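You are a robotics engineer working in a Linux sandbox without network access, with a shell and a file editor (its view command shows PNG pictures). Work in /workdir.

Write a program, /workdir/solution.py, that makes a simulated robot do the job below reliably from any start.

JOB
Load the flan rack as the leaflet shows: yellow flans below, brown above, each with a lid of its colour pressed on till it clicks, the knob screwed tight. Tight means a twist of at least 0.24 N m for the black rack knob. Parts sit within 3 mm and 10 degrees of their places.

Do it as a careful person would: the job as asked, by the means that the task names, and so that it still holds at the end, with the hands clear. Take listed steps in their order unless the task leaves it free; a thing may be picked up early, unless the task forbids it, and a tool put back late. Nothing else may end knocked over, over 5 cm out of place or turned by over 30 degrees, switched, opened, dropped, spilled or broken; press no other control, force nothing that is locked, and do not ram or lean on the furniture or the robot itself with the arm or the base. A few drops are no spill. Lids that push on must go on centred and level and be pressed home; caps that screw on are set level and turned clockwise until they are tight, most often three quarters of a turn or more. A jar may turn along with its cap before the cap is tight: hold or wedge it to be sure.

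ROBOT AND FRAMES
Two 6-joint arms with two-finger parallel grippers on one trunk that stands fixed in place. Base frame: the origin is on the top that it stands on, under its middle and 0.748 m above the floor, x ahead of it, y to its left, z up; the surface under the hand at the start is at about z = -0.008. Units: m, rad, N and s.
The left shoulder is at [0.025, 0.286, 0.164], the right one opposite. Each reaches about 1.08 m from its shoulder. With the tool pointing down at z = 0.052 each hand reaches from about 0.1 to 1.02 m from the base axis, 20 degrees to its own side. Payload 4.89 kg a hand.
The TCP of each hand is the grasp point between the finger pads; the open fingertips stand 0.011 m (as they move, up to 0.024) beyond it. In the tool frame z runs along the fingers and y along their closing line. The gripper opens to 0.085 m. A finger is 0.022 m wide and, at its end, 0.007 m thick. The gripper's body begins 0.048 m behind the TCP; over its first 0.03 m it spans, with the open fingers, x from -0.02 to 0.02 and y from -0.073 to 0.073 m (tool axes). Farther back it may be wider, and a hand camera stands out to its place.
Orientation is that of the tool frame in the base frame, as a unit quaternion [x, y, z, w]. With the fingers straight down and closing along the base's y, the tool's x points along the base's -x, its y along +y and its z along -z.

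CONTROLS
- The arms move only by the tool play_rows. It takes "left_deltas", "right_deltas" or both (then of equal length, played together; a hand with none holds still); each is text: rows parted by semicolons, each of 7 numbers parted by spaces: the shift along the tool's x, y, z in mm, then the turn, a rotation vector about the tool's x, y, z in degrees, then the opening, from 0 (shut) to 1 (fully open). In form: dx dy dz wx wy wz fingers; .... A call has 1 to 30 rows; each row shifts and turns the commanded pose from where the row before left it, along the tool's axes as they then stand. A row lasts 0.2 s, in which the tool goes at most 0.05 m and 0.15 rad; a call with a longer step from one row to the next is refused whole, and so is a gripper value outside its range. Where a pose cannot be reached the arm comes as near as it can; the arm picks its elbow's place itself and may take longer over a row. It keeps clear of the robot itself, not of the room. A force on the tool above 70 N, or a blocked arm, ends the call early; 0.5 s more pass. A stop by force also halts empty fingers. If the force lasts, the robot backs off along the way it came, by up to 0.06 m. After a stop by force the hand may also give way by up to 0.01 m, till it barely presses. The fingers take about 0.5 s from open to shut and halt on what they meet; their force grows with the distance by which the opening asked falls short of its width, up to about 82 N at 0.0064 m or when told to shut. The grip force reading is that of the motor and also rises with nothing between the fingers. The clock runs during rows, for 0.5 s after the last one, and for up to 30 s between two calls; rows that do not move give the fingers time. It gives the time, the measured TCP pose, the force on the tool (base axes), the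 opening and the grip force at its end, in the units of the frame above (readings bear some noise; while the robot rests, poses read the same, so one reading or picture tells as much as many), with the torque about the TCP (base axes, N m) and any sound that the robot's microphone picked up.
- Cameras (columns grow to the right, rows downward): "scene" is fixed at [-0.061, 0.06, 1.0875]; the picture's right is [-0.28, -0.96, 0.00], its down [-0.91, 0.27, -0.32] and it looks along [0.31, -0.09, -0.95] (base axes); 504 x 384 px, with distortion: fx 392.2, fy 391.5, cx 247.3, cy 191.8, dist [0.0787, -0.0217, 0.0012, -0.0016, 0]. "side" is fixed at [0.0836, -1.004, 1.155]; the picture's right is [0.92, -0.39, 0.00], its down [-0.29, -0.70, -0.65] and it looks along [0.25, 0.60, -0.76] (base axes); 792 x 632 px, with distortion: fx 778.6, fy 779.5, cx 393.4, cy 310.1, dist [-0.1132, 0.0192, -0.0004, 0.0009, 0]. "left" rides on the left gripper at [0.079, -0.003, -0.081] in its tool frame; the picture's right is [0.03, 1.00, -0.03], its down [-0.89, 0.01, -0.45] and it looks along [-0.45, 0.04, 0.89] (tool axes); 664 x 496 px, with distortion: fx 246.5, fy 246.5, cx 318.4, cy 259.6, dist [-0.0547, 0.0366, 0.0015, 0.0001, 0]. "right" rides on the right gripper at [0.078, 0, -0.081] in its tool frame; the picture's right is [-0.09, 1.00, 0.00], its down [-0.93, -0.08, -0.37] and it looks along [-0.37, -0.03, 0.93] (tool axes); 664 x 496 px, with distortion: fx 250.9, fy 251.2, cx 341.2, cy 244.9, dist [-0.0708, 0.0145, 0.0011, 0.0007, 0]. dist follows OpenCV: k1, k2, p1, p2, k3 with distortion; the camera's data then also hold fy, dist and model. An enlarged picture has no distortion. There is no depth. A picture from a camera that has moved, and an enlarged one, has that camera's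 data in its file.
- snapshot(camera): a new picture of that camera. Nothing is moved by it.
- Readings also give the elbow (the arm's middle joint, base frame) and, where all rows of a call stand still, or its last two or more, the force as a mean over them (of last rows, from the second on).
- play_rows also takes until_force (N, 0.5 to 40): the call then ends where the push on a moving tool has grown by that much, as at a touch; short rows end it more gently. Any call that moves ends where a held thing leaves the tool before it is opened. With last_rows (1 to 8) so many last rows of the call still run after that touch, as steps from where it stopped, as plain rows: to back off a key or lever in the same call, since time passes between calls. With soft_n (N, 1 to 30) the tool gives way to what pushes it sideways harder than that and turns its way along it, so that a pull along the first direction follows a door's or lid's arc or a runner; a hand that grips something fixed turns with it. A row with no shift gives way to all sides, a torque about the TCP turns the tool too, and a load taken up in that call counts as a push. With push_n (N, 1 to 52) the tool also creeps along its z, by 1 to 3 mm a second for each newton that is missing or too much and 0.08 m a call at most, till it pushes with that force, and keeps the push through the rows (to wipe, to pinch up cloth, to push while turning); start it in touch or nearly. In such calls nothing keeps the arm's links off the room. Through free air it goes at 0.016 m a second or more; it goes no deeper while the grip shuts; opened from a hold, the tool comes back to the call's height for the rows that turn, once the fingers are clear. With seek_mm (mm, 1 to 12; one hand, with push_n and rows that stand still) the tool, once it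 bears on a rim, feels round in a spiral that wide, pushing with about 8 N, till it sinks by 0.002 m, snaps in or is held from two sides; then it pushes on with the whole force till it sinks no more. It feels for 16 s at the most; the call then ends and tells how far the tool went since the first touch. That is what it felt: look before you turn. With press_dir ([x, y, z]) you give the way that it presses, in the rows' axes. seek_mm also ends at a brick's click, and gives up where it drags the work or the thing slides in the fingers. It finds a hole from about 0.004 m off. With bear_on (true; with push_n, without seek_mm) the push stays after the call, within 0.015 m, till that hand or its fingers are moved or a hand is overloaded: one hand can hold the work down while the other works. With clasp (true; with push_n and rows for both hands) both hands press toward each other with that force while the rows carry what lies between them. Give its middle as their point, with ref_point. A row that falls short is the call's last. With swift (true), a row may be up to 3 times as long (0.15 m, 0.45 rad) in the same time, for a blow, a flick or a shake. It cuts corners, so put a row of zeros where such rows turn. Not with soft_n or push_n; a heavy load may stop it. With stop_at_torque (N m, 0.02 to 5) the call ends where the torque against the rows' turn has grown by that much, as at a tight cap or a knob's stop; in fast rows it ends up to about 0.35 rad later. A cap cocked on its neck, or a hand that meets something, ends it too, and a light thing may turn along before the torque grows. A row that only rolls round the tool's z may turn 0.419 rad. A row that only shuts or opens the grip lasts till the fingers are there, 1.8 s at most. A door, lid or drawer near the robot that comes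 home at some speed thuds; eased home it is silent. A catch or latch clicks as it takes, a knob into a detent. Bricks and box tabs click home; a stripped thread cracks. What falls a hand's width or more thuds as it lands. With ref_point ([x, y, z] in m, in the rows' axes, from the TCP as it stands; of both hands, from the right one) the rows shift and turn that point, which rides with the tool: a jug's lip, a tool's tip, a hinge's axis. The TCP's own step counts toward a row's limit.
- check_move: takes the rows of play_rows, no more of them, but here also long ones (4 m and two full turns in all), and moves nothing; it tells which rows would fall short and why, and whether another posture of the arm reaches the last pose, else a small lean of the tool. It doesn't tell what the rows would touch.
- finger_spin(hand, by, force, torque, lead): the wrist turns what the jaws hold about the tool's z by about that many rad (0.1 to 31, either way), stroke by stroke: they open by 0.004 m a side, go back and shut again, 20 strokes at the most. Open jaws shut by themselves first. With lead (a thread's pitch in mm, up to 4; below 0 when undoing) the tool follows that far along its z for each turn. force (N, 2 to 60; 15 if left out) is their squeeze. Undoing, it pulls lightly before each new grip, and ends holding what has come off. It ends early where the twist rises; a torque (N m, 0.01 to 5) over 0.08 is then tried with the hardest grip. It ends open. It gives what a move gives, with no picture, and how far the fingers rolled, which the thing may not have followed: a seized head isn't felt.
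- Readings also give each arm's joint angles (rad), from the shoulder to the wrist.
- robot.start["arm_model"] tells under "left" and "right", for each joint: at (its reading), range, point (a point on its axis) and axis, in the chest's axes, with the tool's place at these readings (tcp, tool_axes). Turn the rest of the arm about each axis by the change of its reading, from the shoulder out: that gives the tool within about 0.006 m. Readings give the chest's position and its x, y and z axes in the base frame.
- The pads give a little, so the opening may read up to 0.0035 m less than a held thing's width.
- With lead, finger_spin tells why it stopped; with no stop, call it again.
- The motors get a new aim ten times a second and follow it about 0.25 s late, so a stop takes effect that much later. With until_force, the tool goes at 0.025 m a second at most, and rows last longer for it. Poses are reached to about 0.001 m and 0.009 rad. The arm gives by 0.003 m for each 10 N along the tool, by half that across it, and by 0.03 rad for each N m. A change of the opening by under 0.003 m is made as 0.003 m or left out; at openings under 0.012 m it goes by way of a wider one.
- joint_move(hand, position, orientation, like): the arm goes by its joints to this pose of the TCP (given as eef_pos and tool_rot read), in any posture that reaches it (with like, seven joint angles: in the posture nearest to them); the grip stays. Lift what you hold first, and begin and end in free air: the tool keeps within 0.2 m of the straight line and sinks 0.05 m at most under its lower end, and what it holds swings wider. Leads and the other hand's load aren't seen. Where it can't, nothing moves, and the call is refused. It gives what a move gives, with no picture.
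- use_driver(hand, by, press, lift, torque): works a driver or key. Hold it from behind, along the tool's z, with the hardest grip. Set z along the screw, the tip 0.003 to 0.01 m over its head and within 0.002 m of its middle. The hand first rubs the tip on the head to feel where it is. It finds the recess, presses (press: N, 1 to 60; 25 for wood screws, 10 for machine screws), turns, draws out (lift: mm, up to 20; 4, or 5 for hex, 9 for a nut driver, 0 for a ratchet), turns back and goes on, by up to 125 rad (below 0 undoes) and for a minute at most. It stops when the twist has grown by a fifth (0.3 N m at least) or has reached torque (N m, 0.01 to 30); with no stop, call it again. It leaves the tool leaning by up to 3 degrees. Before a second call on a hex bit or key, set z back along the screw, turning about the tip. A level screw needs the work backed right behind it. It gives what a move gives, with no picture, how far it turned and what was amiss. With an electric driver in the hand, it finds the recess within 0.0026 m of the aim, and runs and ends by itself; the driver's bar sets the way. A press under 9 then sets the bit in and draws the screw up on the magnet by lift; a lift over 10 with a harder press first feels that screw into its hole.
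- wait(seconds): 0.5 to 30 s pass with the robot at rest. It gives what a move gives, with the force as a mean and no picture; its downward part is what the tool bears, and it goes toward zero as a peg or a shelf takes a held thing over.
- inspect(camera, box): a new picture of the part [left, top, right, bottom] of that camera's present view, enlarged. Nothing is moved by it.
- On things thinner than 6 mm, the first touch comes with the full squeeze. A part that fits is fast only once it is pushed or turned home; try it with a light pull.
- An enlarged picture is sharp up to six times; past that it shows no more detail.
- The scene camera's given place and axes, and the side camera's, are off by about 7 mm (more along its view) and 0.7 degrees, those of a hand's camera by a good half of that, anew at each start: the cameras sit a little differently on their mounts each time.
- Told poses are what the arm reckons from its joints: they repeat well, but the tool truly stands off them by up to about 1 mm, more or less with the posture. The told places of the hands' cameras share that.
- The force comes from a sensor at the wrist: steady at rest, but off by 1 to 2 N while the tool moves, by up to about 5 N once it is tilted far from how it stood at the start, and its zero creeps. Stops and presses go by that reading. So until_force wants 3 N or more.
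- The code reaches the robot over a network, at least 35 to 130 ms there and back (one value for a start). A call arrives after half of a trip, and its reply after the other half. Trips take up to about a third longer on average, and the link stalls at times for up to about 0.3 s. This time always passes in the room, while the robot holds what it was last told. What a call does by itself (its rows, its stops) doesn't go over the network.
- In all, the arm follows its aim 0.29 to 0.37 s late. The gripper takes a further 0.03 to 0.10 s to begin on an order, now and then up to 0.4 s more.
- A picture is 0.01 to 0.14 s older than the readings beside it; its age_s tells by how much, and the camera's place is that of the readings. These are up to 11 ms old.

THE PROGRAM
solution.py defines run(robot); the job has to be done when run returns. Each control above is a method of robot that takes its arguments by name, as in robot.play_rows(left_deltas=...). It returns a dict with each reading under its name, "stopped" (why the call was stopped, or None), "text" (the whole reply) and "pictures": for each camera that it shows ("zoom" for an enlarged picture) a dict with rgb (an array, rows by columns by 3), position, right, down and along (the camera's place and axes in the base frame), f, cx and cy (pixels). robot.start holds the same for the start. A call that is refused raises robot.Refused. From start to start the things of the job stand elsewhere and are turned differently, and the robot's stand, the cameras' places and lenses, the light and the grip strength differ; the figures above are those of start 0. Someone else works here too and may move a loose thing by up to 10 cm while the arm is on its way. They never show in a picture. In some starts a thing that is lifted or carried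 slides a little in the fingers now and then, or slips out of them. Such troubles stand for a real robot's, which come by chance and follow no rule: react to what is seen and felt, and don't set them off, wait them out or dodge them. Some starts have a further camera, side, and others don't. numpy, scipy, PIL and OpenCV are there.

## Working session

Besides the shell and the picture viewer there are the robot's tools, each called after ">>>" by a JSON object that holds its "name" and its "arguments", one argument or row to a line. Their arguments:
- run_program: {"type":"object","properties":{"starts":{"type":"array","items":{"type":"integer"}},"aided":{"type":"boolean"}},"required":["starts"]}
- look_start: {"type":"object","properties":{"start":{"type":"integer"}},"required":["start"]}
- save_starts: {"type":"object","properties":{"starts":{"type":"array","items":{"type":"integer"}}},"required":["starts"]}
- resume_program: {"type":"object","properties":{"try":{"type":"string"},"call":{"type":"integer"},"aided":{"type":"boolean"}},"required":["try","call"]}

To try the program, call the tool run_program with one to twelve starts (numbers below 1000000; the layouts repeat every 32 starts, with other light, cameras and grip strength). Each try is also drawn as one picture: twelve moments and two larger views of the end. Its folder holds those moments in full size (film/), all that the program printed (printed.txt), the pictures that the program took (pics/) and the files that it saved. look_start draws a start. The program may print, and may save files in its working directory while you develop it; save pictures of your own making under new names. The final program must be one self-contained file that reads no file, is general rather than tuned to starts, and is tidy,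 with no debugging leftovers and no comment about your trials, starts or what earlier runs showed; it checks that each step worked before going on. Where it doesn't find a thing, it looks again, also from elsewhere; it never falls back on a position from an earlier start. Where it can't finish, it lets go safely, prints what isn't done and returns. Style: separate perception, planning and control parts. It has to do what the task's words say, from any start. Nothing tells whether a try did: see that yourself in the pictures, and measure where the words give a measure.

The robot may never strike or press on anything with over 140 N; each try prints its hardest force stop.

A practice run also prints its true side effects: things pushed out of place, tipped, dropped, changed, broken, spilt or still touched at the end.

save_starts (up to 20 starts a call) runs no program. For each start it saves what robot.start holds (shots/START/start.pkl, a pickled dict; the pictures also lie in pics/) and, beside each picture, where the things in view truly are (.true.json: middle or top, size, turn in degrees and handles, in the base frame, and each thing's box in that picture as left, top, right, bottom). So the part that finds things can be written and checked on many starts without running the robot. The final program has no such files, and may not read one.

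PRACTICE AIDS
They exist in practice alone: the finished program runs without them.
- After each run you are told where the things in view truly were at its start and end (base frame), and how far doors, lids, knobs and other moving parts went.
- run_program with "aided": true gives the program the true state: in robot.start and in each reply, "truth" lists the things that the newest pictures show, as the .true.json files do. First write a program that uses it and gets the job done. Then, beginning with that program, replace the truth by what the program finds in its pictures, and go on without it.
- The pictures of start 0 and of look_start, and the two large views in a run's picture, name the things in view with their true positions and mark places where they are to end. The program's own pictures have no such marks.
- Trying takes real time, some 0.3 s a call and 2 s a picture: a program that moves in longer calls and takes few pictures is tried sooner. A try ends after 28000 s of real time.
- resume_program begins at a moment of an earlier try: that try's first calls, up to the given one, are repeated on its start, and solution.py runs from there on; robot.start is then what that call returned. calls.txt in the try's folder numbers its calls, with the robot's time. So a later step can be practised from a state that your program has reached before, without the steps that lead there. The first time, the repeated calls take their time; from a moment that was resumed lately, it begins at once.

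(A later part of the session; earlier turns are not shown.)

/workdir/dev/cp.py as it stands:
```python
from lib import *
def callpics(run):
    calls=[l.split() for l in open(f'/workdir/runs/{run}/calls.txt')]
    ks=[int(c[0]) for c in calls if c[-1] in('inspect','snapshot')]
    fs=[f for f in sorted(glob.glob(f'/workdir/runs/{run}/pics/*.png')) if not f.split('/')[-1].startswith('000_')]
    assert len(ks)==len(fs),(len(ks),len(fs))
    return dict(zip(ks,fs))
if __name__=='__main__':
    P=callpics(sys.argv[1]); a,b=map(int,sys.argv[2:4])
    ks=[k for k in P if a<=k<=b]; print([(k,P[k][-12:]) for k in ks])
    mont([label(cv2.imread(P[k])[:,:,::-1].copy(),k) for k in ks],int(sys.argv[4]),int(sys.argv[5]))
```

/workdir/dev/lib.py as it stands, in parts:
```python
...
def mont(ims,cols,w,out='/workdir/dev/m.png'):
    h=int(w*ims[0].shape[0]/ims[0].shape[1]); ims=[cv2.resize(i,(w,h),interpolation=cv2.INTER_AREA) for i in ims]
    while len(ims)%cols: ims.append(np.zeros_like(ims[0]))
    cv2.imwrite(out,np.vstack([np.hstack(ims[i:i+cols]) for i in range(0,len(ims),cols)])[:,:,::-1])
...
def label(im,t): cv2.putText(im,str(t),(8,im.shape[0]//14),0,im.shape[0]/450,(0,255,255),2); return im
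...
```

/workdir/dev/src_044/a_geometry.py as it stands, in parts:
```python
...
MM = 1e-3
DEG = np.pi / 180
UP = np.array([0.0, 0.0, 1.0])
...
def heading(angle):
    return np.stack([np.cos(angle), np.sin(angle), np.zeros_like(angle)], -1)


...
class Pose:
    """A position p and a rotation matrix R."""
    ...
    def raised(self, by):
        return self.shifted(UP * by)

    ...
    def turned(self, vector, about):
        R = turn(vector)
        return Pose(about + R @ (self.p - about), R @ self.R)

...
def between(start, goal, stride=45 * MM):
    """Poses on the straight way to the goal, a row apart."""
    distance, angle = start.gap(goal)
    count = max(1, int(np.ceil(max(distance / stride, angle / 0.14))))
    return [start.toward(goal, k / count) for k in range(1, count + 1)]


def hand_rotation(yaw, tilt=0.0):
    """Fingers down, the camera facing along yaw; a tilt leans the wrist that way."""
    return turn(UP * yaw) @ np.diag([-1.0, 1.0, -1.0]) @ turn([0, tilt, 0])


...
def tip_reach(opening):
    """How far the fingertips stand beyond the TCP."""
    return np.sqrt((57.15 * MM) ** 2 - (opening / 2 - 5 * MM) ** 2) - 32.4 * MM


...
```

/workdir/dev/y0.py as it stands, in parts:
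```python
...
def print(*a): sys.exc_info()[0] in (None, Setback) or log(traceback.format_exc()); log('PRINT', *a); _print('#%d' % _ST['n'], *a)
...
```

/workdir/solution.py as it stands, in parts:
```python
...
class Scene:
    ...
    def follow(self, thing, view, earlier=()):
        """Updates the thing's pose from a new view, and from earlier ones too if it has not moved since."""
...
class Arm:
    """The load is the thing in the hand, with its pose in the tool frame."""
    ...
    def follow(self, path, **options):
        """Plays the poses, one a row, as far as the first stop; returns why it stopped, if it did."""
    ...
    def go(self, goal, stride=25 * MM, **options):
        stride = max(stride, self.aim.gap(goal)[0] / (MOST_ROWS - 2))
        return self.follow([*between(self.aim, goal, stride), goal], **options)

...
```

>>> {"name": "run_program", "arguments": {
  "starts": [2033,2035,2036,2037,2039,2040,2041,2042,2043,2044,2045,2046]
}}

```text
start 2033: the program ran to its end; ended at 1108 s after 523 calls; force stops 0; side effects: none; picture: runs/044_start2033/film.png
truly, at the start (base frame, m): rack foot middle [0.249, -0.028, 0.068], turned -79.0 degrees; three-cup tier middle [0.527, 0.323, 0.019], turned -91.0 degrees; three-cup tier middle [0.489, -0.362, 0.019], turned -15.0 degrees; egg flan middle [0.243, 0.309, 0.019], turned -54.0 degrees; egg flan middle [0.236, 0.247, 0.019], turned -15.0 degrees; egg flan middle [0.327, 0.152, 0.019], turned -35.0 degrees; coffee flan middle [0.35, 0.356, 0.025], turned 39.0 degrees; coffee flan middle [0.327, 0.252, 0.019], turned 119.0 degrees; coffee flan middle [0.21, 0.111, 0.023], turned 73.0 degrees; spoked lid guard middle [0.428, 0.069, 0.001], turned -91.0 degrees;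 yellow flan lid middle [0.244, -0.287, 0.004], turned 75.0 degrees; yellow flan lid middle [0.318, -0.197, 0.004], turned -63.0 degrees; yellow flan lid middle [0.354, -0.344, 0.004], turned -28.0 degrees; brown flan lid middle [0.347, -0.265, 0.004], turned -154.0 degrees; brown flan lid middle [0.242, -0.418, 0.01], turned 63.0 degrees; brown flan lid middle [0.218, -0.197, 0.004], turned 116.0 degrees
truly, at the end (base frame, m): rack foot middle [0.249, -0.027, 0.068], turned -79.0 degrees; three-cup tier middle [0.26, -0.026, 0.086], turned -83.0 degrees; three-cup tier middle [0.242, -0.019, 0.031], turned 41.0 degrees; egg flan middle [0.235, -0.07, 0.029], turned -154.0 degrees; egg flan middle [0.294, -0.019, 0.029], turned -16.0 degrees; egg flan middle [0.22, 0.007, 0.029], turned -97.0 degrees; coffee flan middle [0.231, -0.069, 0.084], turned 3.0 degrees; coffee flan middle [0.222, 0.009, 0.084], turned 104.0 degrees; coffee flan middle [0.294, -0.022, 0.084], turned 68.0 degrees; spoked lid guard middle [0.249, -0.027, 0.123], turned -87.0 degrees; yellow flan lid middle [0.294, -0.019, 0.048], turned 75.0 degrees; yellow flan lid middle [0.22, 0.007, 0.048], turned 67.0 degrees; yellow flan lid middle [0.235, -0.07, 0.048], turned -98.0 degrees; brown flan lid middle [0.231, -0.069, 0.103], turned -99.0 degrees; brown flan lid middle [0.294, -0.022, 0.103], turned 58.0 degrees; brown flan lid middle [0.222, 0.009, 0.103], turned 93.0 degrees
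Setback: the jaws did not close on the yellow flan alone
The rack is loaded and the knob is tight.

start 2035: the program ran to its end; ended at 1118 s after 502 calls; force stops 0; side effects: none; picture: runs/044_start2035/film.png
truly, at the start (base frame, m): rack foot middle [0.304, -0.029, 0.07], turned -69.0 degrees; three-cup tier middle [0.516, 0.277, 0.024], turned -92.0 degrees; three-cup tier middle [0.534, -0.399, 0.024], turned -130.0 degrees; egg flan middle [0.266, 0.128, 0.024], turned 139.0 degrees; egg flan middle [0.266, 0.192, 0.024], turned -121.0 degrees; egg flan middle [0.351, 0.147, 0.024], turned -112.0 degrees; coffee flan middle [0.262, 0.272, 0.024], turned 133.0 degrees; coffee flan middle [0.339, 0.281, 0.024], turned -33.0 degrees; coffee flan middle [0.336, 0.217, 0.024], turned -43.0 degrees; spoked lid guard middle [0.447, 0.03, 0.006], turned -87.0 degrees; yellow flan lid middle [0.356, -0.206, 0.01], turned 39.0 degrees; yellow flan lid middle [0.348, -0.287, 0.01], turned 49.0 degrees; yellow flan lid middle [0.253, -0.211, 0.01], turned 74.0 degrees; brown flan lid middle [0.347, -0.374, 0.01], turned -14.0 degrees; brown flan lid middle [0.198, -0.387, 0.003], turned 134.0 degrees; brown flan lid middle [0.275, -0.368, 0.01], turned 2.0 degrees
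truly, at the end (base frame, m): rack foot middle [0.304, -0.028, 0.07], turned -69.0 degrees; three-cup tier middle [0.315, -0.024, 0.035], turned -70.0 degrees; three-cup tier middle [0.314, -0.024, 0.088], turned -69.0 degrees; egg flan middle [0.272, 0.0, 0.033], turned -83.0 degrees; egg flan middle [0.345, -0.013, 0.033], turned -1.0 degrees; egg flan middle [0.298, -0.07, 0.033], turned -103.0 degrees; coffee flan middle [0.344, -0.012, 0.085], turned 133.0 degrees; coffee flan middle [0.27, 0.0, 0.085], turned -101.0 degrees; coffee flan middle [0.297, -0.07, 0.085], turned -34.0 degrees; spoked lid guard middle [0.304, -0.029, 0.122], turned -71.0 degrees; yellow flan lid middle [0.272, 0.0, 0.051], turned 139.0 degrees; yellow flan lid middle [0.345, -0.013, 0.051], turned 49.0 degrees; yellow flan lid middle [0.298, -0.07, 0.051], turned -16.0 degrees; brown flan lid middle [0.297, -0.07, 0.104], turned -64.0 degrees; brown flan lid middle [0.344, -0.012, 0.104], turned 134.0 degrees; brown flan lid middle [0.27, 0.0, 0.104], turned -6.0 degrees
Setback: the fingers met something on the way to the yellow flan
The rack is loaded and the knob is tight.

start 2036: the program ran to its end; ended at 1308 s after 605 calls; force stops 0; side effects: none; picture: runs/044_start2036/film.png
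truly, at the start (base frame, m): rack foot middle [0.239, 0.049, 0.074], turned -98.0 degrees; three-cup tier middle [0.491, 0.341, 0.026], turned -15.0 degrees; three-cup tier middle [0.486, -0.336, 0.026], turned 89.0 degrees; egg flan middle [0.194, 0.217, 0.026], turned -116.0 degrees; egg flan middle [0.333, 0.368, 0.026], turned -102.0 degrees; egg flan middle [0.315, 0.279, 0.026], turned -12.0 degrees; coffee flan middle [0.236, 0.406, 0.026], turned -69.0 degrees; coffee flan middle [0.297, 0.16, 0.026], turned -138.0 degrees; coffee flan middle [0.213, 0.311, 0.026], turned -119.0 degrees; spoked lid guard middle [0.381, 0.037, 0.007], turned -119.0 degrees; yellow flan lid middle [0.098, -0.28, 0.004], turned -177.0 degrees; yellow flan lid middle [0.222, -0.291, 0.011], turned -154.0 degrees; yellow flan lid middle [0.162, -0.094, 0.011], turned -18.0 degrees; brown flan lid middle [0.289, -0.261, 0.011], turned -90.0 degrees; brown flan lid middle [0.281, -0.172, 0.011], turned -132.0 degrees; brown flan lid middle [0.277, -0.076, 0.011], turned 83.0 degrees
truly, at the end (base frame, m): rack foot middle [0.239, 0.048, 0.074], turned -98.0 degrees; three-cup tier middle [0.235, 0.058, 0.038], turned 23.0 degrees; three-cup tier middle [0.232, 0.039, 0.093], turned 142.0 degrees; egg flan middle [0.222, 0.089, 0.035], turned 5.0 degrees; egg flan middle [0.284, 0.042, 0.035], turned -42.0 degrees; egg flan middle [0.212, 0.011, 0.035], turned -51.0 degrees; coffee flan middle [0.283, 0.041, 0.091], turned -70.0 degrees; coffee flan middle [0.222, 0.089, 0.091], turned -126.0 degrees; coffee flan middle [0.21, 0.012, 0.091], turned 176.0 degrees; spoked lid guard middle [0.239, 0.047, 0.13], turned -98.0 degrees; yellow flan lid middle [0.284, 0.042,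 0.055], turned 153.0 degrees; yellow flan lid middle [0.222, 0.089, 0.055], turned -63.0 degrees; yellow flan lid middle [0.212, 0.011, 0.055], turned -45.0 degrees; brown flan lid middle [0.21, 0.012, 0.11], turned -61.0 degrees; brown flan lid middle [0.283, 0.041, 0.11], turned -132.0 degrees; brown flan lid middle [0.222, 0.089, 0.11], turned 83.0 degrees
Setback: the yellow flan slipped out of the fingers
Setback: the fingers met something on the way to the yellow lid
Setback: the yellow lid slipped out of the fingers
The rack is loaded and the knob is tight.

start 2037: the program ran to its end; ended at 902 s after 413 calls; force stops 0; side effects: none; picture: runs/044_start2037/film.png
truly, at the start (base frame, m): rack foot middle [0.315, -0.007, 0.064], turned -115.0 degrees; three-cup tier middle [0.564, 0.306, 0.018], turned -85.0 degrees; three-cup tier middle [0.5, -0.35, 0.018], turned -1.0 degrees; egg flan middle [0.399, 0.325, 0.018], turned 10.0 degrees; egg flan middle [0.386, 0.136, 0.018], turned -7.0 degrees; egg flan middle [0.334, 0.336, 0.018], turned -160.0 degrees; coffee flan middle [0.309, 0.247, 0.018], turned -166.0 degrees; coffee flan middle [0.421, 0.21, 0.018], turned -92.0 degrees; coffee flan middle [0.286, 0.134, 0.022], turned -25.0 degrees; spoked lid guard middle [0.451, 0.013, 0.0], turned -99.0 degrees; yellow flan lid middle [0.237, -0.309, 0.003], turned -84.0 degrees; yellow flan lid middle [0.33, -0.346, 0.003], turned -165.0 degrees; yellow flan lid middle [0.236, -0.188, 0.003], turned 113.0 degrees; brown flan lid middle [0.312, -0.272, 0.003], turned -23.0 degrees; brown flan lid middle [0.147, -0.25, -0.002], turned -120.0 degrees; brown flan lid middle [0.315, -0.193, 0.003], turned 176.0 degrees
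truly, at the end (base frame, m): rack foot middle [0.314, -0.008, 0.064], turned -115.0 degrees; three-cup tier middle [0.324, -0.012, 0.081], turned -115.0 degrees; three-cup tier middle [0.313, 0.003, 0.029], turned 4.0 degrees; egg flan middle [0.279, -0.032, 0.027], turned -101.0 degrees; egg flan middle [0.311, 0.035, 0.027], turned -167.0 degrees; egg flan middle [0.353, -0.026, 0.027], turned -170.0 degrees; coffee flan middle [0.28, -0.032, 0.079], turned -146.0 degrees; coffee flan middle [0.311, 0.036, 0.079], turned -152.0 degrees; coffee flan middle [0.354, -0.025, 0.079], turned -25.0 degrees; spoked lid guard middle [0.314, -0.008, 0.116], turned -116.0 degrees; yellow flan lid middle [0.353, -0.026, 0.045], turned -84.0 degrees; yellow flan lid middle [0.279, -0.032, 0.045], turned -125.0 degrees; yellow flan lid middle [0.311, 0.035, 0.045], turned -177.0 degrees; brown flan lid middle [0.354, -0.025, 0.097], turned -55.0 degrees; brown flan lid middle [0.28, -0.032, 0.097], turned -120.0 degrees; brown flan lid middle [0.311, 0.036, 0.097], turned -104.0 degrees
The rack is loaded and the knob is tight.

start 2039: the program ran to its end; ended at 1079 s after 493 calls; force stops 0; side effects: none; picture: runs/044_start2039/film.png
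truly, at the start (base frame, m): rack foot middle [0.246, -0.049, 0.075], turned -91.0 degrees; three-cup tier middle [0.497, 0.263, 0.026], turned 29.0 degrees; three-cup tier middle [0.502, -0.394, 0.026], turned -54.0 degrees; egg flan middle [0.269, 0.179, 0.026], turned 78.0 degrees; egg flan middle [0.178, 0.107, 0.026], turned 5.0 degrees; egg flan middle [0.161, 0.276, 0.026], turned 93.0 degrees; coffee flan middle [0.299, 0.26, 0.026], turned 5.0 degrees; coffee flan middle [0.292, 0.11, 0.026], turned -146.0 degrees; coffee flan middle [0.187, 0.205, 0.026], turned 2.0 degrees; spoked lid guard middle [0.39, -0.01, 0.007], turned -101.0 degrees; yellow flan lid middle [0.26, -0.426, 0.01], turned -107.0 degrees; yellow flan lid middle [0.213, -0.332, 0.01], turned -123.0 degrees; yellow flan lid middle [0.194, -0.256, 0.01], turned -128.0 degrees; brown flan lid middle [0.348, -0.387, 0.01], turned 60.0 degrees; brown flan lid middle [0.302, -0.312, 0.01], turned 3.0 degrees; brown flan lid middle [0.294, -0.193, 0.014], turned 3.0 degrees
truly, at the end (base frame, m): rack foot middle [0.246, -0.046, 0.075], turned -94.0 degrees; three-cup tier middle [0.241, -0.036, 0.038], turned 26.0 degrees; three-cup tier middle [0.257, -0.047, 0.094], turned -95.0 degrees; egg flan middle [0.221, -0.084, 0.035], turned -6.0 degrees; egg flan middle [0.226, -0.004, 0.035], turned 93.0 degrees; egg flan middle [0.292, -0.05, 0.035], turned 90.0 degrees; coffee flan middle [0.227, -0.005, 0.091], turned -38.0 degrees; coffee flan middle [0.22, -0.084, 0.091], turned -129.0 degrees; coffee flan middle [0.292, -0.05, 0.091], turned -1.0 degrees; spoked lid guard middle [0.246, -0.046, 0.131], turned -95.0 degrees; yellow flan lid middle [0.221, -0.084, 0.055], turned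 -151.0 degrees; yellow flan lid middle [0.292, -0.05, 0.055], turned -127.0 degrees; yellow flan lid middle [0.226, -0.004, 0.055], turned -50.0 degrees; brown flan lid middle [0.227, -0.005, 0.111], turned -12.0 degrees; brown flan lid middle [0.292, -0.05, 0.111], turned 1.0 degrees; brown flan lid middle [0.22, -0.084, 0.111], turned 29.0 degrees
Setback: the fingers met something on the way to the guard
The rack is loaded and the knob is tight.

start 2040: the program ran to its end; ended at 1048 s after 502 calls; force stops 0; side effects: none; picture: runs/044_start2040/film.png
truly, at the start (base frame, m): rack foot middle [0.29, -0.077, 0.067], turned -98.0 degrees; three-cup tier middle [0.53, 0.163, 0.019], turned -80.0 degrees; three-cup tier middle [0.491, -0.442, 0.019], turned 160.0 degrees; egg flan middle [0.313, 0.221, 0.019], turned 144.0 degrees; egg flan middle [0.262, 0.079, 0.019], turned -179.0 degrees; egg flan middle [0.389, 0.061, 0.019], turned -53.0 degrees; coffee flan middle [0.385, 0.22, 0.019], turned -51.0 degrees; coffee flan middle [0.398, 0.149, 0.019], turned -111.0 degrees; coffee flan middle [0.305, 0.135, 0.019], turned -167.0 degrees; spoked lid guard middle [0.451, -0.097, 0.001], turned -112.0 degrees; yellow flan lid middle [0.25, -0.445, 0.004], turned -55.0 degrees; yellow flan lid middle [0.327, -0.365, 0.004], turned 155.0 degrees; yellow flan lid middle [0.22, -0.284, 0.004], turned -79.0 degrees; brown flan lid middle [0.355, -0.466, 0.008], turned -172.0 degrees; brown flan lid middle [0.236, -0.348, 0.004], turned -22.0 degrees; brown flan lid middle [0.292, -0.237, 0.008], turned 14.0 degrees
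truly, at the end (base frame, m): rack foot middle [0.289, -0.078, 0.067], turned -98.0 degrees; three-cup tier middle [0.3, -0.08, 0.031], turned -101.0 degrees; three-cup tier middle [0.282, -0.087, 0.085], turned 141.0 degrees; egg flan middle [0.26, -0.112, 0.028], turned 35.0 degrees; egg flan middle [0.334, -0.086, 0.028], turned -164.0 degrees; egg flan middle [0.275, -0.035, 0.028], turned 31.0 degrees; coffee flan middle [0.261, -0.113, 0.083], turned -110.0 degrees; coffee flan middle [0.273, -0.036, 0.083], turned -120.0 degrees; coffee flan middle [0.334, -0.085, 0.083], turned -167.0 degrees; spoked lid guard middle [0.289, -0.078, 0.121], turned -100.0 degrees; yellow flan lid middle [0.334, -0.086, 0.047], turned -56.0 degrees; yellow flan lid middle [0.26, -0.112, 0.047], turned -5.0 degrees; yellow flan lid middle [0.275, -0.035, 0.047], turned -49.0 degrees; brown flan lid middle [0.273, -0.036, 0.102], turned -107.0 degrees; brown flan lid middle [0.334, -0.085, 0.102], turned -22.0 degrees; brown flan lid middle [0.261, -0.113, 0.102], turned 43.0 degrees
Setback: the tier is not where it was
The rack is loaded and the knob is tight.

start 2041: the program ran to its end; ended at 1043 s after 484 calls; force stops 0; side effects: none; picture: runs/044_start2041/film.png
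truly, at the start (base frame, m): rack foot middle [0.288, -0.026, 0.067], turned -76.0 degrees; three-cup tier middle [0.447, 0.307, 0.02], turned 36.0 degrees; three-cup tier middle [0.585, -0.301, 0.02], turned -143.0 degrees; egg flan middle [0.287, 0.301, 0.02], turned -78.0 degrees; egg flan middle [0.175, 0.316, 0.02], turned 0.0 degrees; egg flan middle [0.312, 0.1, 0.02], turned 22.0 degrees; coffee flan middle [0.324, 0.214, 0.02], turned 57.0 degrees; coffee flan middle [0.231, 0.226, 0.02], turned -121.0 degrees; coffee flan middle [0.204, 0.132, 0.02], turned 168.0 degrees; spoked lid guard middle [0.439, 0.03, 0.002], turned -92.0 degrees; yellow flan lid middle [0.416, -0.349, 0.005], turned -126.0 degrees; yellow flan lid middle [0.397, -0.183, 0.005], turned -119.0 degrees; yellow flan lid middle [0.294, -0.286, 0.005], turned 142.0 degrees; brown flan lid middle [0.296, -0.206, 0.005], turned 79.0 degrees; brown flan lid middle [0.331, -0.363, 0.005], turned -64.0 degrees; brown flan lid middle [0.38, -0.28, 0.005], turned 49.0 degrees
truly, at the end (base frame, m): rack foot middle [0.288, -0.026, 0.067], turned -76.0 degrees; three-cup tier middle [0.281, -0.018, 0.032], turned 44.0 degrees; three-cup tier middle [0.299, -0.023, 0.086], turned -75.0 degrees; egg flan middle [0.257, 0.006, 0.029], turned 81.0 degrees; egg flan middle [0.276, -0.069, 0.029], turned 4.0 degrees; egg flan middle [0.332, -0.015, 0.029], turned 12.0 degrees; coffee flan middle [0.276, -0.068, 0.083], turned 118.0 degrees; coffee flan middle [0.257, 0.006, 0.083], turned -130.0 degrees; coffee flan middle [0.331, -0.014, 0.083], turned 169.0 degrees; spoked lid guard middle [0.288, -0.026, 0.121], turned -76.0 degrees; yellow flan lid middle [0.276, -0.069, 0.048], turned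 165.0 degrees; yellow flan lid middle [0.257, 0.006, 0.048], turned -29.0 degrees; yellow flan lid middle [0.332, -0.015, 0.048], turned 141.0 degrees; brown flan lid middle [0.331, -0.014, 0.102], turned 79.0 degrees; brown flan lid middle [0.257, 0.006, 0.102], turned -78.0 degrees; brown flan lid middle [0.276, -0.068, 0.102], turned 129.0 degrees
Setback: the yellow flan is not where it was
The rack is loaded and the knob is tight.

start 2042: the program ran to its end; ended at 951 s after 448 calls; force stops 0; side effects: none; picture: runs/044_start2042/film.png
truly, at the start (base frame, m): rack foot middle [0.313, 0.053, 0.067], turned -99.0 degrees; three-cup tier middle [0.547, 0.351, 0.022], turned -40.0 degrees; three-cup tier middle [0.557, -0.333, 0.022], turned 3.0 degrees; egg flan middle [0.348, 0.182, 0.022], turned -91.0 degrees; egg flan middle [0.269, 0.266, 0.022], turned 29.0 degrees; egg flan middle [0.247, 0.385, 0.022], turned 127.0 degrees; coffee flan middle [0.369, 0.336, 0.022], turned 33.0 degrees; coffee flan middle [0.366, 0.27, 0.022], turned -80.0 degrees; coffee flan middle [0.271, 0.196, 0.022], turned 132.0 degrees; spoked lid guard middle [0.45, 0.113, 0.004], turned -93.0 degrees; yellow flan lid middle [0.175, -0.322, 0.001], turned 88.0 degrees; yellow flan lid middle [0.365, -0.119, 0.007], turned 124.0 degrees; yellow flan lid middle [0.359, -0.321, 0.007], turned -135.0 degrees; brown flan lid middle [0.249, -0.156, 0.007], turned 25.0 degrees; brown flan lid middle [0.258, -0.236, 0.007], turned -133.0 degrees; brown flan lid middle [0.34, -0.243, 0.007], turned -27.0 degrees
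truly, at the end (base frame, m): rack foot middle [0.312, 0.055, 0.067], turned -100.0 degrees; three-cup tier middle [0.308, 0.064, 0.085], turned 20.0 degrees; three-cup tier middle [0.309, 0.064, 0.033], turned 22.0 degrees; egg flan middle [0.287, 0.021, 0.031], turned 169.0 degrees; egg flan middle [0.296, 0.094, 0.031], turned -131.0 degrees; egg flan middle [0.355, 0.049, 0.031], turned 126.0 degrees; coffee flan middle [0.354, 0.047, 0.082], turned 34.0 degrees; coffee flan middle [0.285, 0.022, 0.082], turned -11.0 degrees; coffee flan middle [0.298, 0.095, 0.082], turned 129.0 degrees; spoked lid guard middle [0.312, 0.055, 0.119], turned -99.0 degrees; yellow flan lid middle [0.355, 0.049, 0.049], turned 77.0 degrees; yellow flan lid middle [0.287, 0.021, 0.049], turned 123.0 degrees; yellow flan lid middle [0.296, 0.094, 0.049], turned -105.0 degrees; brown flan lid middle [0.285, 0.022, 0.1], turned 54.0 degrees; brown flan lid middle [0.354, 0.047, 0.101], turned -133.0 degrees; brown flan lid middle [0.298, 0.095, 0.101], turned 33.0 degrees
The rack is loaded and the knob is tight.

start 2043: the program ran to its end; ended at 1169 s after 559 calls; force stops 0; side effects: none; picture: runs/044_start2043/film.png
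truly, at the start (base frame, m): rack foot middle [0.288, 0.018, 0.064], turned -72.0 degrees; three-cup tier middle [0.526, 0.264, 0.017], turned -15.0 degrees; three-cup tier middle [0.553, -0.34, 0.017], turned 152.0 degrees; egg flan middle [0.222, 0.243, 0.016], turned 60.0 degrees; egg flan middle [0.251, 0.339, 0.016], turned -30.0 degrees; egg flan middle [0.36, 0.245, 0.016], turned -127.0 degrees; coffee flan middle [0.324, 0.321, 0.016], turned -22.0 degrees; coffee flan middle [0.333, 0.154, 0.017], turned -16.0 degrees; coffee flan middle [0.239, 0.171, 0.016], turned -16.0 degrees; spoked lid guard middle [0.428, 0.045, -0.001], turned -101.0 degrees; yellow flan lid middle [0.155, -0.264, -0.004], turned -176.0 degrees; yellow flan lid middle [0.341, -0.2, 0.002], turned 87.0 degrees; yellow flan lid middle [0.33, -0.376, 0.002], turned -5.0 degrees; brown flan lid middle [0.261, -0.189, 0.002], turned -20.0 degrees; brown flan lid middle [0.252, -0.278, 0.002], turned 91.0 degrees; brown flan lid middle [0.35, -0.272, 0.002], turned 99.0 degrees
truly, at the end (base frame, m): rack foot middle [0.287, 0.018, 0.064], turned -72.0 degrees; three-cup tier middle [0.299, 0.021, 0.029], turned -72.0 degrees; three-cup tier middle [0.285, 0.007, 0.083], turned 168.0 degrees; egg flan middle [0.33, 0.031, 0.026], turned 90.0 degrees; egg flan middle [0.278, -0.025, 0.026], turned -58.0 degrees; egg flan middle [0.255, 0.048, 0.026], turned 133.0 degrees; coffee flan middle [0.278, -0.025, 0.08], turned 38.0 degrees; coffee flan middle [0.255, 0.048, 0.08], turned -25.0 degrees; coffee flan middle [0.33, 0.032, 0.08], turned -16.0 degrees; spoked lid guard middle [0.288, 0.018, 0.118], turned -71.0 degrees; yellow flan lid middle [0.33, 0.031, 0.045], turned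 -177.0 degrees; yellow flan lid middle [0.278, -0.025, 0.045], turned -113.0 degrees; yellow flan lid middle [0.255, 0.048, 0.045], turned 25.0 degrees; brown flan lid middle [0.278, -0.025, 0.099], turned 70.0 degrees; brown flan lid middle [0.33, 0.032, 0.099], turned 97.0 degrees; brown flan lid middle [0.255, 0.048, 0.099], turned 80.0 degrees
Setback: the yellow flan slipped out of the fingers
The rack is loaded and the knob is tight.

start 2044: the program ran to its end; ended at 1009 s after 487 calls; force stops 0; side effects: none; picture: runs/044_start2044/film.png
truly, at the start (base frame, m): rack foot middle [0.319, -0.036, 0.062], turned -71.0 degrees; three-cup tier middle [0.523, 0.293, 0.016], turned 100.0 degrees; three-cup tier middle [0.602, -0.358, 0.016], turned -52.0 degrees; egg flan middle [0.305, 0.304, 0.016], turned 155.0 degrees; egg flan middle [0.257, 0.177, 0.016], turned -109.0 degrees; egg flan middle [0.364, 0.233, 0.016], turned 56.0 degrees; coffee flan middle [0.234, 0.271, 0.016], turned -92.0 degrees; coffee flan middle [0.377, 0.125, 0.016], turned 173.0 degrees; coffee flan middle [0.292, 0.105, 0.016], turned 130.0 degrees; spoked lid guard middle [0.473, 0.008, -0.001], turned -98.0 degrees; yellow flan lid middle [0.281, -0.215, 0.002], turned 169.0 degrees; yellow flan lid middle [0.425, -0.244, 0.002], turned 128.0 degrees; yellow flan lid middle [0.457, -0.343, 0.002], turned -116.0 degrees; brown flan lid middle [0.323, -0.362, 0.002], turned -67.0 degrees; brown flan lid middle [0.243, -0.383, -0.004], turned -122.0 degrees; brown flan lid middle [0.391, -0.175, 0.002], turned 6.0 degrees
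truly, at the end (base frame, m): rack foot middle [0.317, -0.037, 0.062], turned -73.0 degrees; three-cup tier middle [0.31, -0.03, 0.08], turned 47.0 degrees; three-cup tier middle [0.328, -0.033, 0.028], turned -73.0 degrees; egg flan middle [0.287, -0.007, 0.025], turned 34.0 degrees; egg flan middle [0.308, -0.079, 0.025], turned 170.0 degrees; egg flan middle [0.359, -0.023, 0.025], turned 55.0 degrees; coffee flan middle [0.286, -0.007, 0.078], turned -93.0 degrees; coffee flan middle [0.308, -0.079, 0.078], turned -130.0 degrees; coffee flan middle [0.359, -0.024, 0.078], turned 127.0 degrees; spoked lid guard middle [0.318, -0.037, 0.115], turned -70.0 degrees; yellow flan lid middle [0.359, -0.023, 0.044], turned 167.0 degrees; yellow flan lid middle [0.287, -0.007, 0.044], turned -115.0 degrees; yellow flan lid middle [0.308, -0.079, 0.045], turned 153.0 degrees; brown flan lid middle [0.308, -0.079, 0.096], turned -50.0 degrees; brown flan lid middle [0.359, -0.024, 0.096], turned -123.0 degrees; brown flan lid middle [0.286, -0.007, 0.096], turned -66.0 degrees
Setback: the jaws did not close on the brown lid alone
The rack is loaded and the knob is tight.

start 2045: the program ran to its end; ended at 1100 s after 525 calls; force stops 0; side effects: none; picture: runs/044_start2045/film.png
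truly, at the start (base frame, m): rack foot middle [0.268, -0.106, 0.074], turned -108.0 degrees; three-cup tier middle [0.54, 0.181, 0.026], turned -33.0 degrees; three-cup tier middle [0.503, -0.486, 0.026], turned -162.0 degrees; egg flan middle [0.384, 0.214, 0.025], turned -168.0 degrees; egg flan middle [0.379, 0.131, 0.025], turned -151.0 degrees; egg flan middle [0.275, 0.208, 0.025], turned 125.0 degrees; coffee flan middle [0.35, 0.014, 0.025], turned 67.0 degrees; coffee flan middle [0.286, 0.129, 0.025], turned 92.0 degrees; coffee flan middle [0.267, 0.054, 0.025], turned -127.0 degrees; spoked lid guard middle [0.427, -0.102, 0.007], turned -95.0 degrees; yellow flan lid middle [0.243, -0.33, 0.01], turned -51.0 degrees; yellow flan lid middle [0.291, -0.469, 0.01], turned -141.0 degrees; yellow flan lid middle [0.261, -0.251, 0.01], turned 99.0 degrees; brown flan lid middle [0.229, -0.434, 0.01], turned -34.0 degrees; brown flan lid middle [0.313, -0.354, 0.01], turned 24.0 degrees; brown flan lid middle [0.324, -0.279, 0.01], turned -153.0 degrees
truly, at the end (base frame, m): rack foot middle [0.268, -0.106, 0.074], turned -109.0 degrees; three-cup tier middle [0.279, -0.11, 0.038], turned -109.0 degrees; three-cup tier middle [0.279, -0.109, 0.093], turned -109.0 degrees; egg flan middle [0.26, -0.061, 0.035], turned 23.0 degrees; egg flan middle [0.312, -0.121, 0.035], turned -170.0 degrees; egg flan middle [0.234, -0.136, 0.035], turned 5.0 degrees; coffee flan middle [0.311, -0.12, 0.091], turned 66.0 degrees; coffee flan middle [0.259, -0.061, 0.091], turned 10.0 degrees; coffee flan middle [0.234, -0.136, 0.091], turned -127.0 degrees; spoked lid guard middle [0.268, -0.106, 0.13], turned -108.0 degrees; yellow flan lid middle [0.312, -0.121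, 0.055], turned -52.0 degrees; yellow flan lid middle [0.234, -0.136, 0.055], turned 159.0 degrees; yellow flan lid middle [0.26, -0.061, 0.055], turned 98.0 degrees; brown flan lid middle [0.311, -0.12, 0.11], turned -34.0 degrees; brown flan lid middle [0.259, -0.061, 0.11], turned 13.0 degrees; brown flan lid middle [0.234, -0.136, 0.11], turned -83.0 degrees
Setback: the fingers met something on the way to the guard
The rack is loaded and the knob is tight.

start 2046: the program ran to its end; ended at 1113 s after 522 calls; force stops 0; side effects: none; picture: runs/044_start2046/film.png
truly, at the start (base frame, m): rack foot middle [0.29, 0.0, 0.064], turned -83.0 degrees; three-cup tier middle [0.529, 0.328, 0.019], turned -81.0 degrees; three-cup tier middle [0.527, -0.332, 0.019], turned 32.0 degrees; egg flan middle [0.262, 0.38, 0.019], turned -9.0 degrees; egg flan middle [0.375, 0.275, 0.019], turned -53.0 degrees; egg flan middle [0.346, 0.361, 0.019], turned 51.0 degrees; coffee flan middle [0.333, 0.174, 0.019], turned -134.0 degrees; coffee flan middle [0.235, 0.3, 0.019], turned -59.0 degrees; coffee flan middle [0.227, 0.214, 0.019], turned -12.0 degrees; spoked lid guard middle [0.447, 0.123, 0.001], turned -110.0 degrees; yellow flan lid middle [0.284, -0.322, 0.005], turned 48.0 degrees; yellow flan lid middle [0.363, -0.225, 0.005], turned -50.0 degrees; yellow flan lid middle [0.259, -0.244, 0.005], turned -132.0 degrees; brown flan lid middle [0.266, -0.157, 0.005], turned 27.0 degrees; brown flan lid middle [0.342, -0.155, 0.005], turned 158.0 degrees; brown flan lid middle [0.398, -0.314, 0.005], turned -142.0 degrees
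truly, at the end (base frame, m): rack foot middle [0.289, 0.002, 0.064], turned -83.0 degrees; three-cup tier middle [0.3, 0.003, 0.03], turned -83.0 degrees; three-cup tier middle [0.283, 0.01, 0.082], turned 37.0 degrees; egg flan middle [0.274, -0.037, 0.028], turned -28.0 degrees; egg flan middle [0.332, 0.007, 0.028], turned 16.0 degrees; egg flan middle [0.264, 0.036, 0.028], turned 166.0 degrees; coffee flan middle [0.273, -0.037, 0.08], turned -72.0 degrees; coffee flan middle [0.331, 0.007, 0.08], turned -57.0 degrees; coffee flan middle [0.264, 0.036, 0.08], turned -19.0 degrees; spoked lid guard middle [0.289, 0.002, 0.116], turned -81.0 degrees; yellow flan lid middle [0.264, 0.036, 0.046], turned 158.0 degrees; yellow flan lid middle [0.274, -0.037, 0.046], turned -51.0 degrees; yellow flan lid middle [0.332, 0.007, 0.046], turned -133.0 degrees; brown flan lid middle [0.331, 0.007, 0.098], turned 27.0 degrees; brown flan lid middle [0.264, 0.036, 0.098], turned 129.0 degrees; brown flan lid middle [0.273, -0.037, 0.098], turned -93.0 degrees
Setback: the jaws did not close on the yellow lid alone
The rack is loaded and the knob is tight.
```

```bash
cd /workdir/dev; export OMP_NUM_THREADS=1 OPENBLAS_NUM_THREADS=1; cat > t83.py <<'E'
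from cp import *
ims=[]
for run in ('042_start2026','044_start2033'):
    P=callpics(run); ks=sorted(P); calls=[l.split() for l in open(f'/workdir/runs/{run}/calls.txt')]
    print(run,[c[0] for c in calls if c[-1]=='finger_spin'],ks[-14:],len(calls))
    sp=[int(c[0]) for c in calls if c[-1]=='finger_spin']
    kk=[k for k in ks if k<sp[0]][-6:]; kk=[kk[0],kk[-2],kk[-1]]+[min(k for k in ks if k>s) for s in sp]
    row=[label(cv2.imread(P[k])[:,:,::-1].copy(),k) for k in kk]
    ims+=row+[np.zeros_like(row[0])]*(6-len(row))
mont(ims,3,440)
E
python t83.py; awk '/PICK guard/{p=1} p' ../runs/041_start22/dev.txt | grep "guard\|spin\|twist\|push_n" | cut -c1-250
```

```text
042_start2026 ['394', '400'] [343, 351, 352, 355, 360, 363, 368, 373, 374, 377, 382, 390, 396, 402] 431
044_start2033 ['459', '470'] [416, 419, 424, 427, 430, 435, 436, 439, 444, 455, 463, 466, 474, 477] 523
== PICK guard right (416.1 -30.5 -4.4 y12.9 l0.0) cpu 117
    grasp guard right (416.1 -30.5 25.5 y102.9 t0.0) op 41 cl 20.0 cost 1.5
    locate guard (416.3 -30.6 -4.4 y13.1 l0.0) moved [ 0.2  -0.11  0.  ] dyaw 0.1 score 0.79 sc 0.984
    locate guard (416.1 -30.8 -4.4 y13.1 l0.0) moved [-0.17 -0.25  0.  ] dyaw -0.0 score 0.81 sc 0.981
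    held guard moved [ 0.2  -0.48 -0.  ] turn [-0.06  0.03 -2.65] score 0.80
    locate guard (173.6 -71.0 112.3 y31.8 l0.0) moved [-0.43  0.61 -0.66] dyaw 0.4 score 0.78 sc 0.988
    locate guard (173.9 -71.4 112.9 y31.9 l0.0) moved [-0.12  0.26  0.  ] dyaw 0.4 score 0.67 sc 0.984
#416 t806  right=22 push_n=4 soft_n=2 (173.5 -70.9 173.6 y-56.3 t0.3) F [-0.7 -1.9  2.6] T [ 0.2  -0.01  0.02] w33.7 g34  
#425 t891 finger_spin hand=right by=31 force=15 torque=0.05 lead=1.25 (173.4 -71.3 169.4 y-98.0 t0.9) F [-0.1 -0.9  0.2] T [ 0.14 -0.01 -0.01] w48.0 g0  fingers rolled: 18.675 | strokes: 7
    knob over guard 3.6
#431 t976 finger_spin hand=right by=31 force=15 torque=0.05 lead=1.25 (173.0 -72.2 166.2 y68.5 t0.6) F [-0.2 -1.6 -0.6] T [ 0.22 -0.02  0.  ] w47.5 g0 STOP<the twist at the wrist rose to the torque asked for> fingers rolled: 15.551 | strokes: 8
    knob over guard -0.1
#438 t995  right=12 push_n=30 press_dir=[-0.74 -0.    0.67] bear_on=True (206.9 -127.6 30.2 y-59.0 t49.0) F [-7.5 -2.4 31.9] T [ 0.38  0.18 -0.11] w0.0 g83  
    twist 0.11
    twist 0.14
    twist 0.17
    twist 0.23
    twist 0.33
    twist 0.43
    twist 0.54
    twist 0.40
    twist 0.29
    twist 0.64
    twist 0.89
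    twist =0.64
```

View /workdir/dev/m.png

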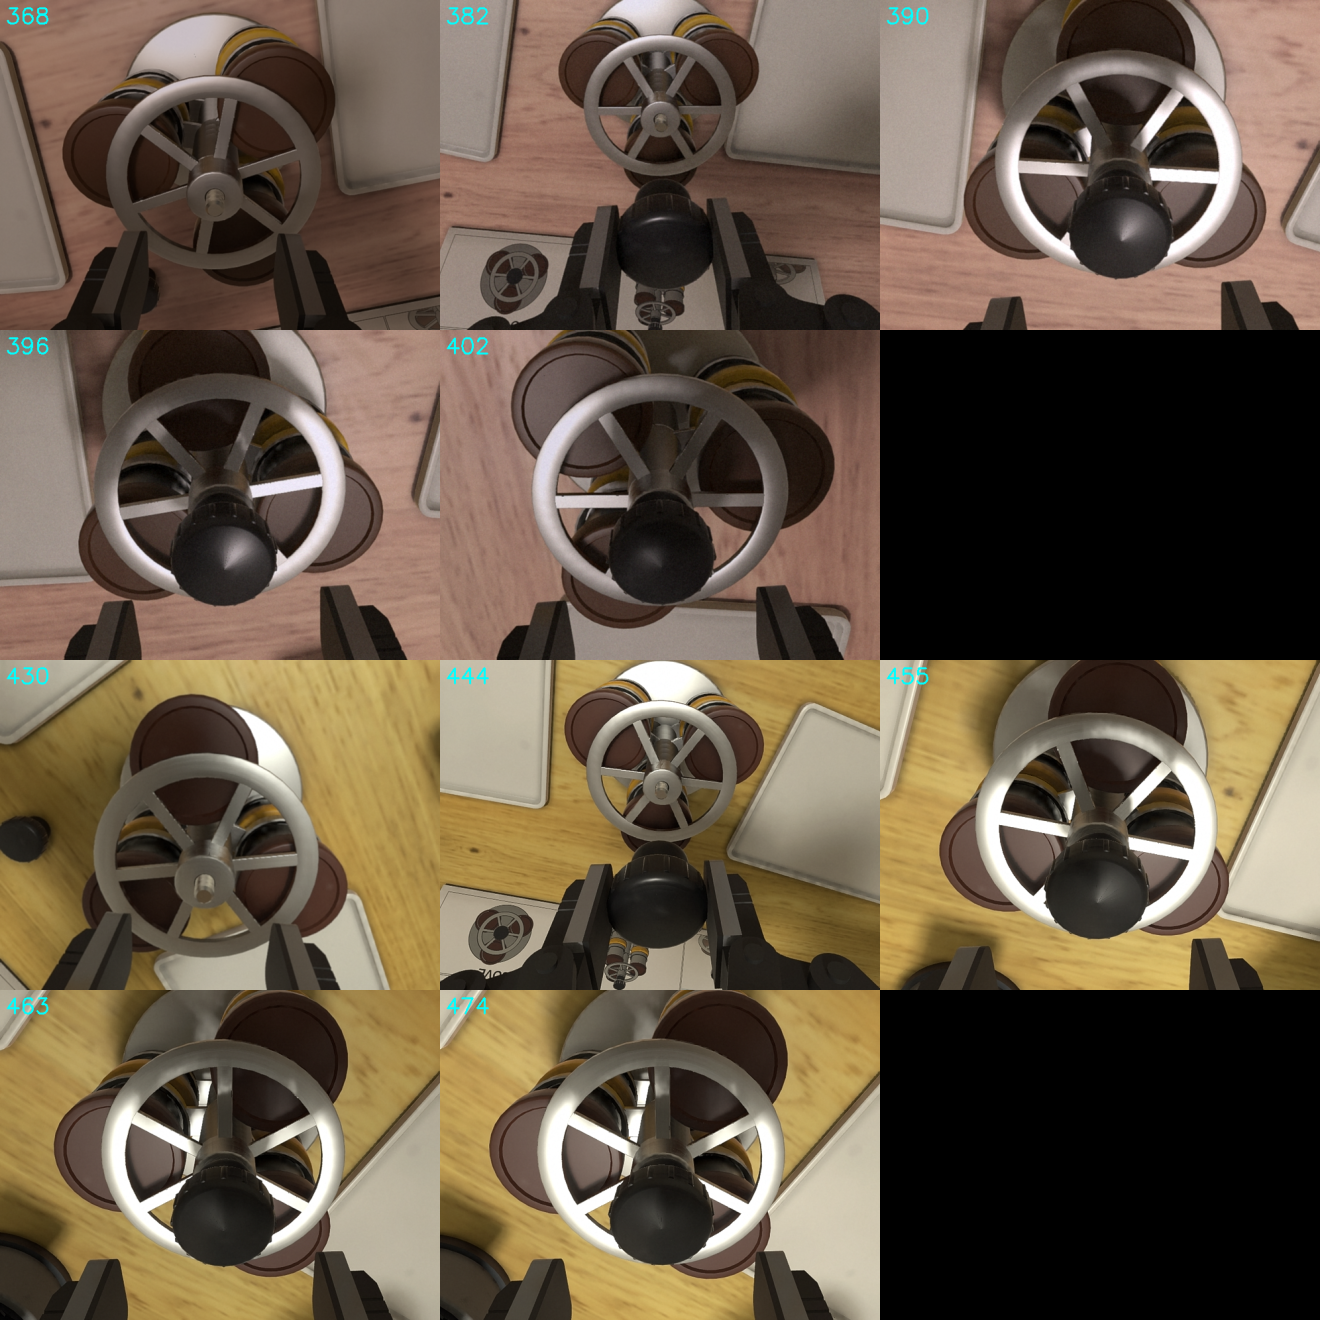

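```bash
cd /workdir; sed -n '/^def tip_reach/,/^def corners/p' src/a_geometry.py; sed -n 190,236p src/a_geometry.py; tail -32 runs/042_start2026/calls.txt | tr '\n' ';'; cat > dev/x20.py <<'E'

def run(robot):
    class R:
        start = robot.snapshot(camera='right')
        def __getattr__(s, k): return getattr(robot, k)
    arm = Arm(R(), 'right'); np.set_printoptions(precision=2, suppress=True)
    post = np.array([0.286, 0.035, 0.1175]); a = -64 * DEG
    hand = Pose(post + heading(a) * 46 * MM + UP * tip_reach(0), hand_rotation(a + np.pi))
    arm.opening = 0
    arm.follow([*between(arm.aim, hand.raised(0.12)), hand.raised(0.12)]); robot.snapshot(camera='right')
    arm.go(hand.raised(12 * MM)); print(arm.go(hand.raised(-5 * MM), 1 * MM, until_force=3), arm.pose.p - hand.p, arm.force)
    arm.follow([arm.aim] * 8, push_n=5); print('pressed', (arm.pose.p - hand.p) / MM, arm.force); robot.snapshot(camera='right')
    for k in range(6):
        arm.follow([arm.aim.turned(-UP * t * DEG, post) for t in (1, 2, 3)], push_n=5); print(k, (arm.pose.p - hand.p) / MM, arm.force)
    robot.snapshot(camera='right')
    arm.go(arm.aim.raised(0.1)); robot.snapshot(camera='right')
E
cat src/*.py dev/x20.py > solution.py
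```

```text
def tip_reach(opening):
    """How far the fingertips stand beyond the TCP."""
    return np.sqrt((57.15 * MM) ** 2 - (opening / 2 - 5 * MM) ** 2) - 32.4 * MM


def hand_boxes(opening, closing_to=None):
    """Low and high corners of boxes round the hand, in the tool frame: fingers, body, camera."""
    y, tip = opening / 2 / MM, tip_reach(opening) / MM
    closed = opening if closing_to is None else closing_to
    finger = [((-11, closed / 2 / MM, tip - 38), (11, y + 7, tip_reach(closed) / MM)),
              ((-11, y, tip - 46), (11, y + 14, tip - 6)),
              ((-20, y + 1, -85), (20, min(y + 36, 73), tip - 39))]
    mirrored = [((a[0], -b[1], a[2]), (b[0], -a[1], b[2])) for a, b in finger]
    body = [((-20, -73, -102), (20, 73, -48)), ((-38, -38, -200), (38, 38, -102)),
            ((-56, -19, -124), (-31, 19, -84)),
            ((38, -8, -130), (70, 8, -106)), ((60, -20, -118), (98, 20, -80))]
    return np.array(finger + mirrored + body) * MM


def corners(boxes):
                          for x, y, radius, bottom, top in self.solids / MM
                          for r, z in [*product([radius], np.arange(top, bottom, -8)),
                                       *product(np.arange(2, radius, 10), [top])]])


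CUP_CIRCLE = 44.4
FOOT_TOP, TIER_SEAT, POST_SHOULDER, THREAD_START, POST_TOP = 11.3, 11.55, 113.7, 145.0, 148.6
CUP_FLOOR, CUP_RIM, TIER_HEIGHT = 3.9, 12.6, 54.0
FLAN_HEIGHT, LID_HEIGHT, LID_OVERLAP = 41.4, 11.5, 7.5
GUARD_HEIGHT, KNOB_HEIGHT = 17.3, 28.5
TRAY_FLOOR, TRAY_RIM = 6.0, 12.5
CUPS = heading(THIRDS) * CUP_CIRCLE


def post_edges():
    """The three-sided post, a flat toward each cup, and the end of its stud."""
    edges = [circle(2.9, POST_TOP - 0.3)]
    for out in heading(THIRDS):
        a, b = (out * 4.65 + np.cross(UP, out) * k * 6.8 for k in (-1, 1))
        edges.append(line(a + UP * POST_SHOULDER, b + UP * POST_SHOULDER, out + UP * 0.3, 0.7))
        edges += [line(c + UP * (FOOT_TOP + 4), c + UP * POST_SHOULDER, out, 4.0) for c in (a, b)]
    return edges


def spoke_edges():
    return [line(out * 15 + side + UP * 3, out * 39 + side + UP * 3)
            for out in heading(np.arange(6) * 60 * DEG) for side in (np.cross(UP, out) * k * 2.5 for k in (-1, 1))]


SHAPES = {
    "foot": Shape([circle(66.2, FOOT_TOP), circle(67.3, 4.9, NEAR_SIDE)], [(0, 0, 67, 5.3, FOOT_TOP)]),
    "post": Shape(post_edges(), [(0, 0, 7, FOOT_TOP, POST_SHOULDER), (0, 0, 3.8, POST_SHOULDER, POST_TOP)],
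                  120 * DEG),
    "tier": Shape([circle(12.0, TIER_HEIGHT - 0.4, spacing=1.0)]
                  + [edge for at in CUPS for edge in (
                      circle(7.6, CUP_FLOOR, at=at, spacing=1.0), circle(21.8, CUP_FLOOR, FAR_SIDE, at),
                      circle(25.55, CUP_RIM, at=at), circle(26.45, CUP_RIM - 0.9, at=at))],
                  [(0, 0, 12, 0, TIER_HEIGHT)] + [(x, y, 26.4, 0, CUP_RIM) for x, y, _ in CUPS], 120 * DEG),
    "flan": Shape([circle(24.2, FLAN_HEIGHT, spacing=1.0), circle(24.7, FLAN_HEIGHT - 0.3, FAR_SIDE),
                   circle(23.9, FLAN_HEIGHT - 3.9, FAR_SIDE, spacing=1.0), circle(20.7, 0.5, NEAR_SIDE, spacing=1.5)],
                  [(0, 0, 21, 0, 16), (0, 0, 23, 16, 32), (0, 0, 25, 32, FLAN_HEIGHT)]),
    "lid": Shape([circle(27.0, LID_HEIGHT - 1, FAR_SIDE, spacing=1.0), circle(27.15, 0.5, NEAR_SIDE, spacing=1.0),
                  circle(22.9, LID_HEIGHT), circle(22.1, LID_HEIGHT - 1.5, FAR_SIDE)],
                 [(0, 0, 27.7, 0, LID_HEIGHT)]),
    "guard": Shape([circle(49.6, 2.8), circle(40.4, 2.8), circle(12.0, GUARD_HEIGHT, spacing=1.0),
                    circle(4.35, GUARD_HEIGHT, spacing=0.5)] + spoke_edges(),
                   [(0, 0, 12, 0, GUARD_HEIGHT), (0, 0, 50, 0, 3)], 60 * DEG),
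400 821.1 s finger_spin;401 822.4 s play_rows;402 822.5 s inspect;403 823.5 s check_move;404 827.8 s play_rows;405 827.9 s check_move;406 832.6 s play_rows;407 836.2 s play_rows;408 838.2 s play_rows;409 841.3 s play_rows;410 841.4 s check_move;411 845.1 s play_rows;412 847.7 s play_rows;413 848.8 s play_rows;414 850.1 s play_rows;415 851.3 s play_rows;416 852.6 s play_rows;417 853.9 s play_rows;418 855.1 s play_rows;419 856.4 s play_rows;420 857.7 s play_rows;421 859.0 s play_rows;422 860.2 s play_rows;423 861.7 s play_rows;424 862.8 s play_rows;425 864.1 s play_rows;426 865.1 s play_rows;427 866.6 s play_rows;428 866.9 s check_move;429 871.4 s play_rows;430 871.5 s check_move;431 875.5 s play_rows;
```

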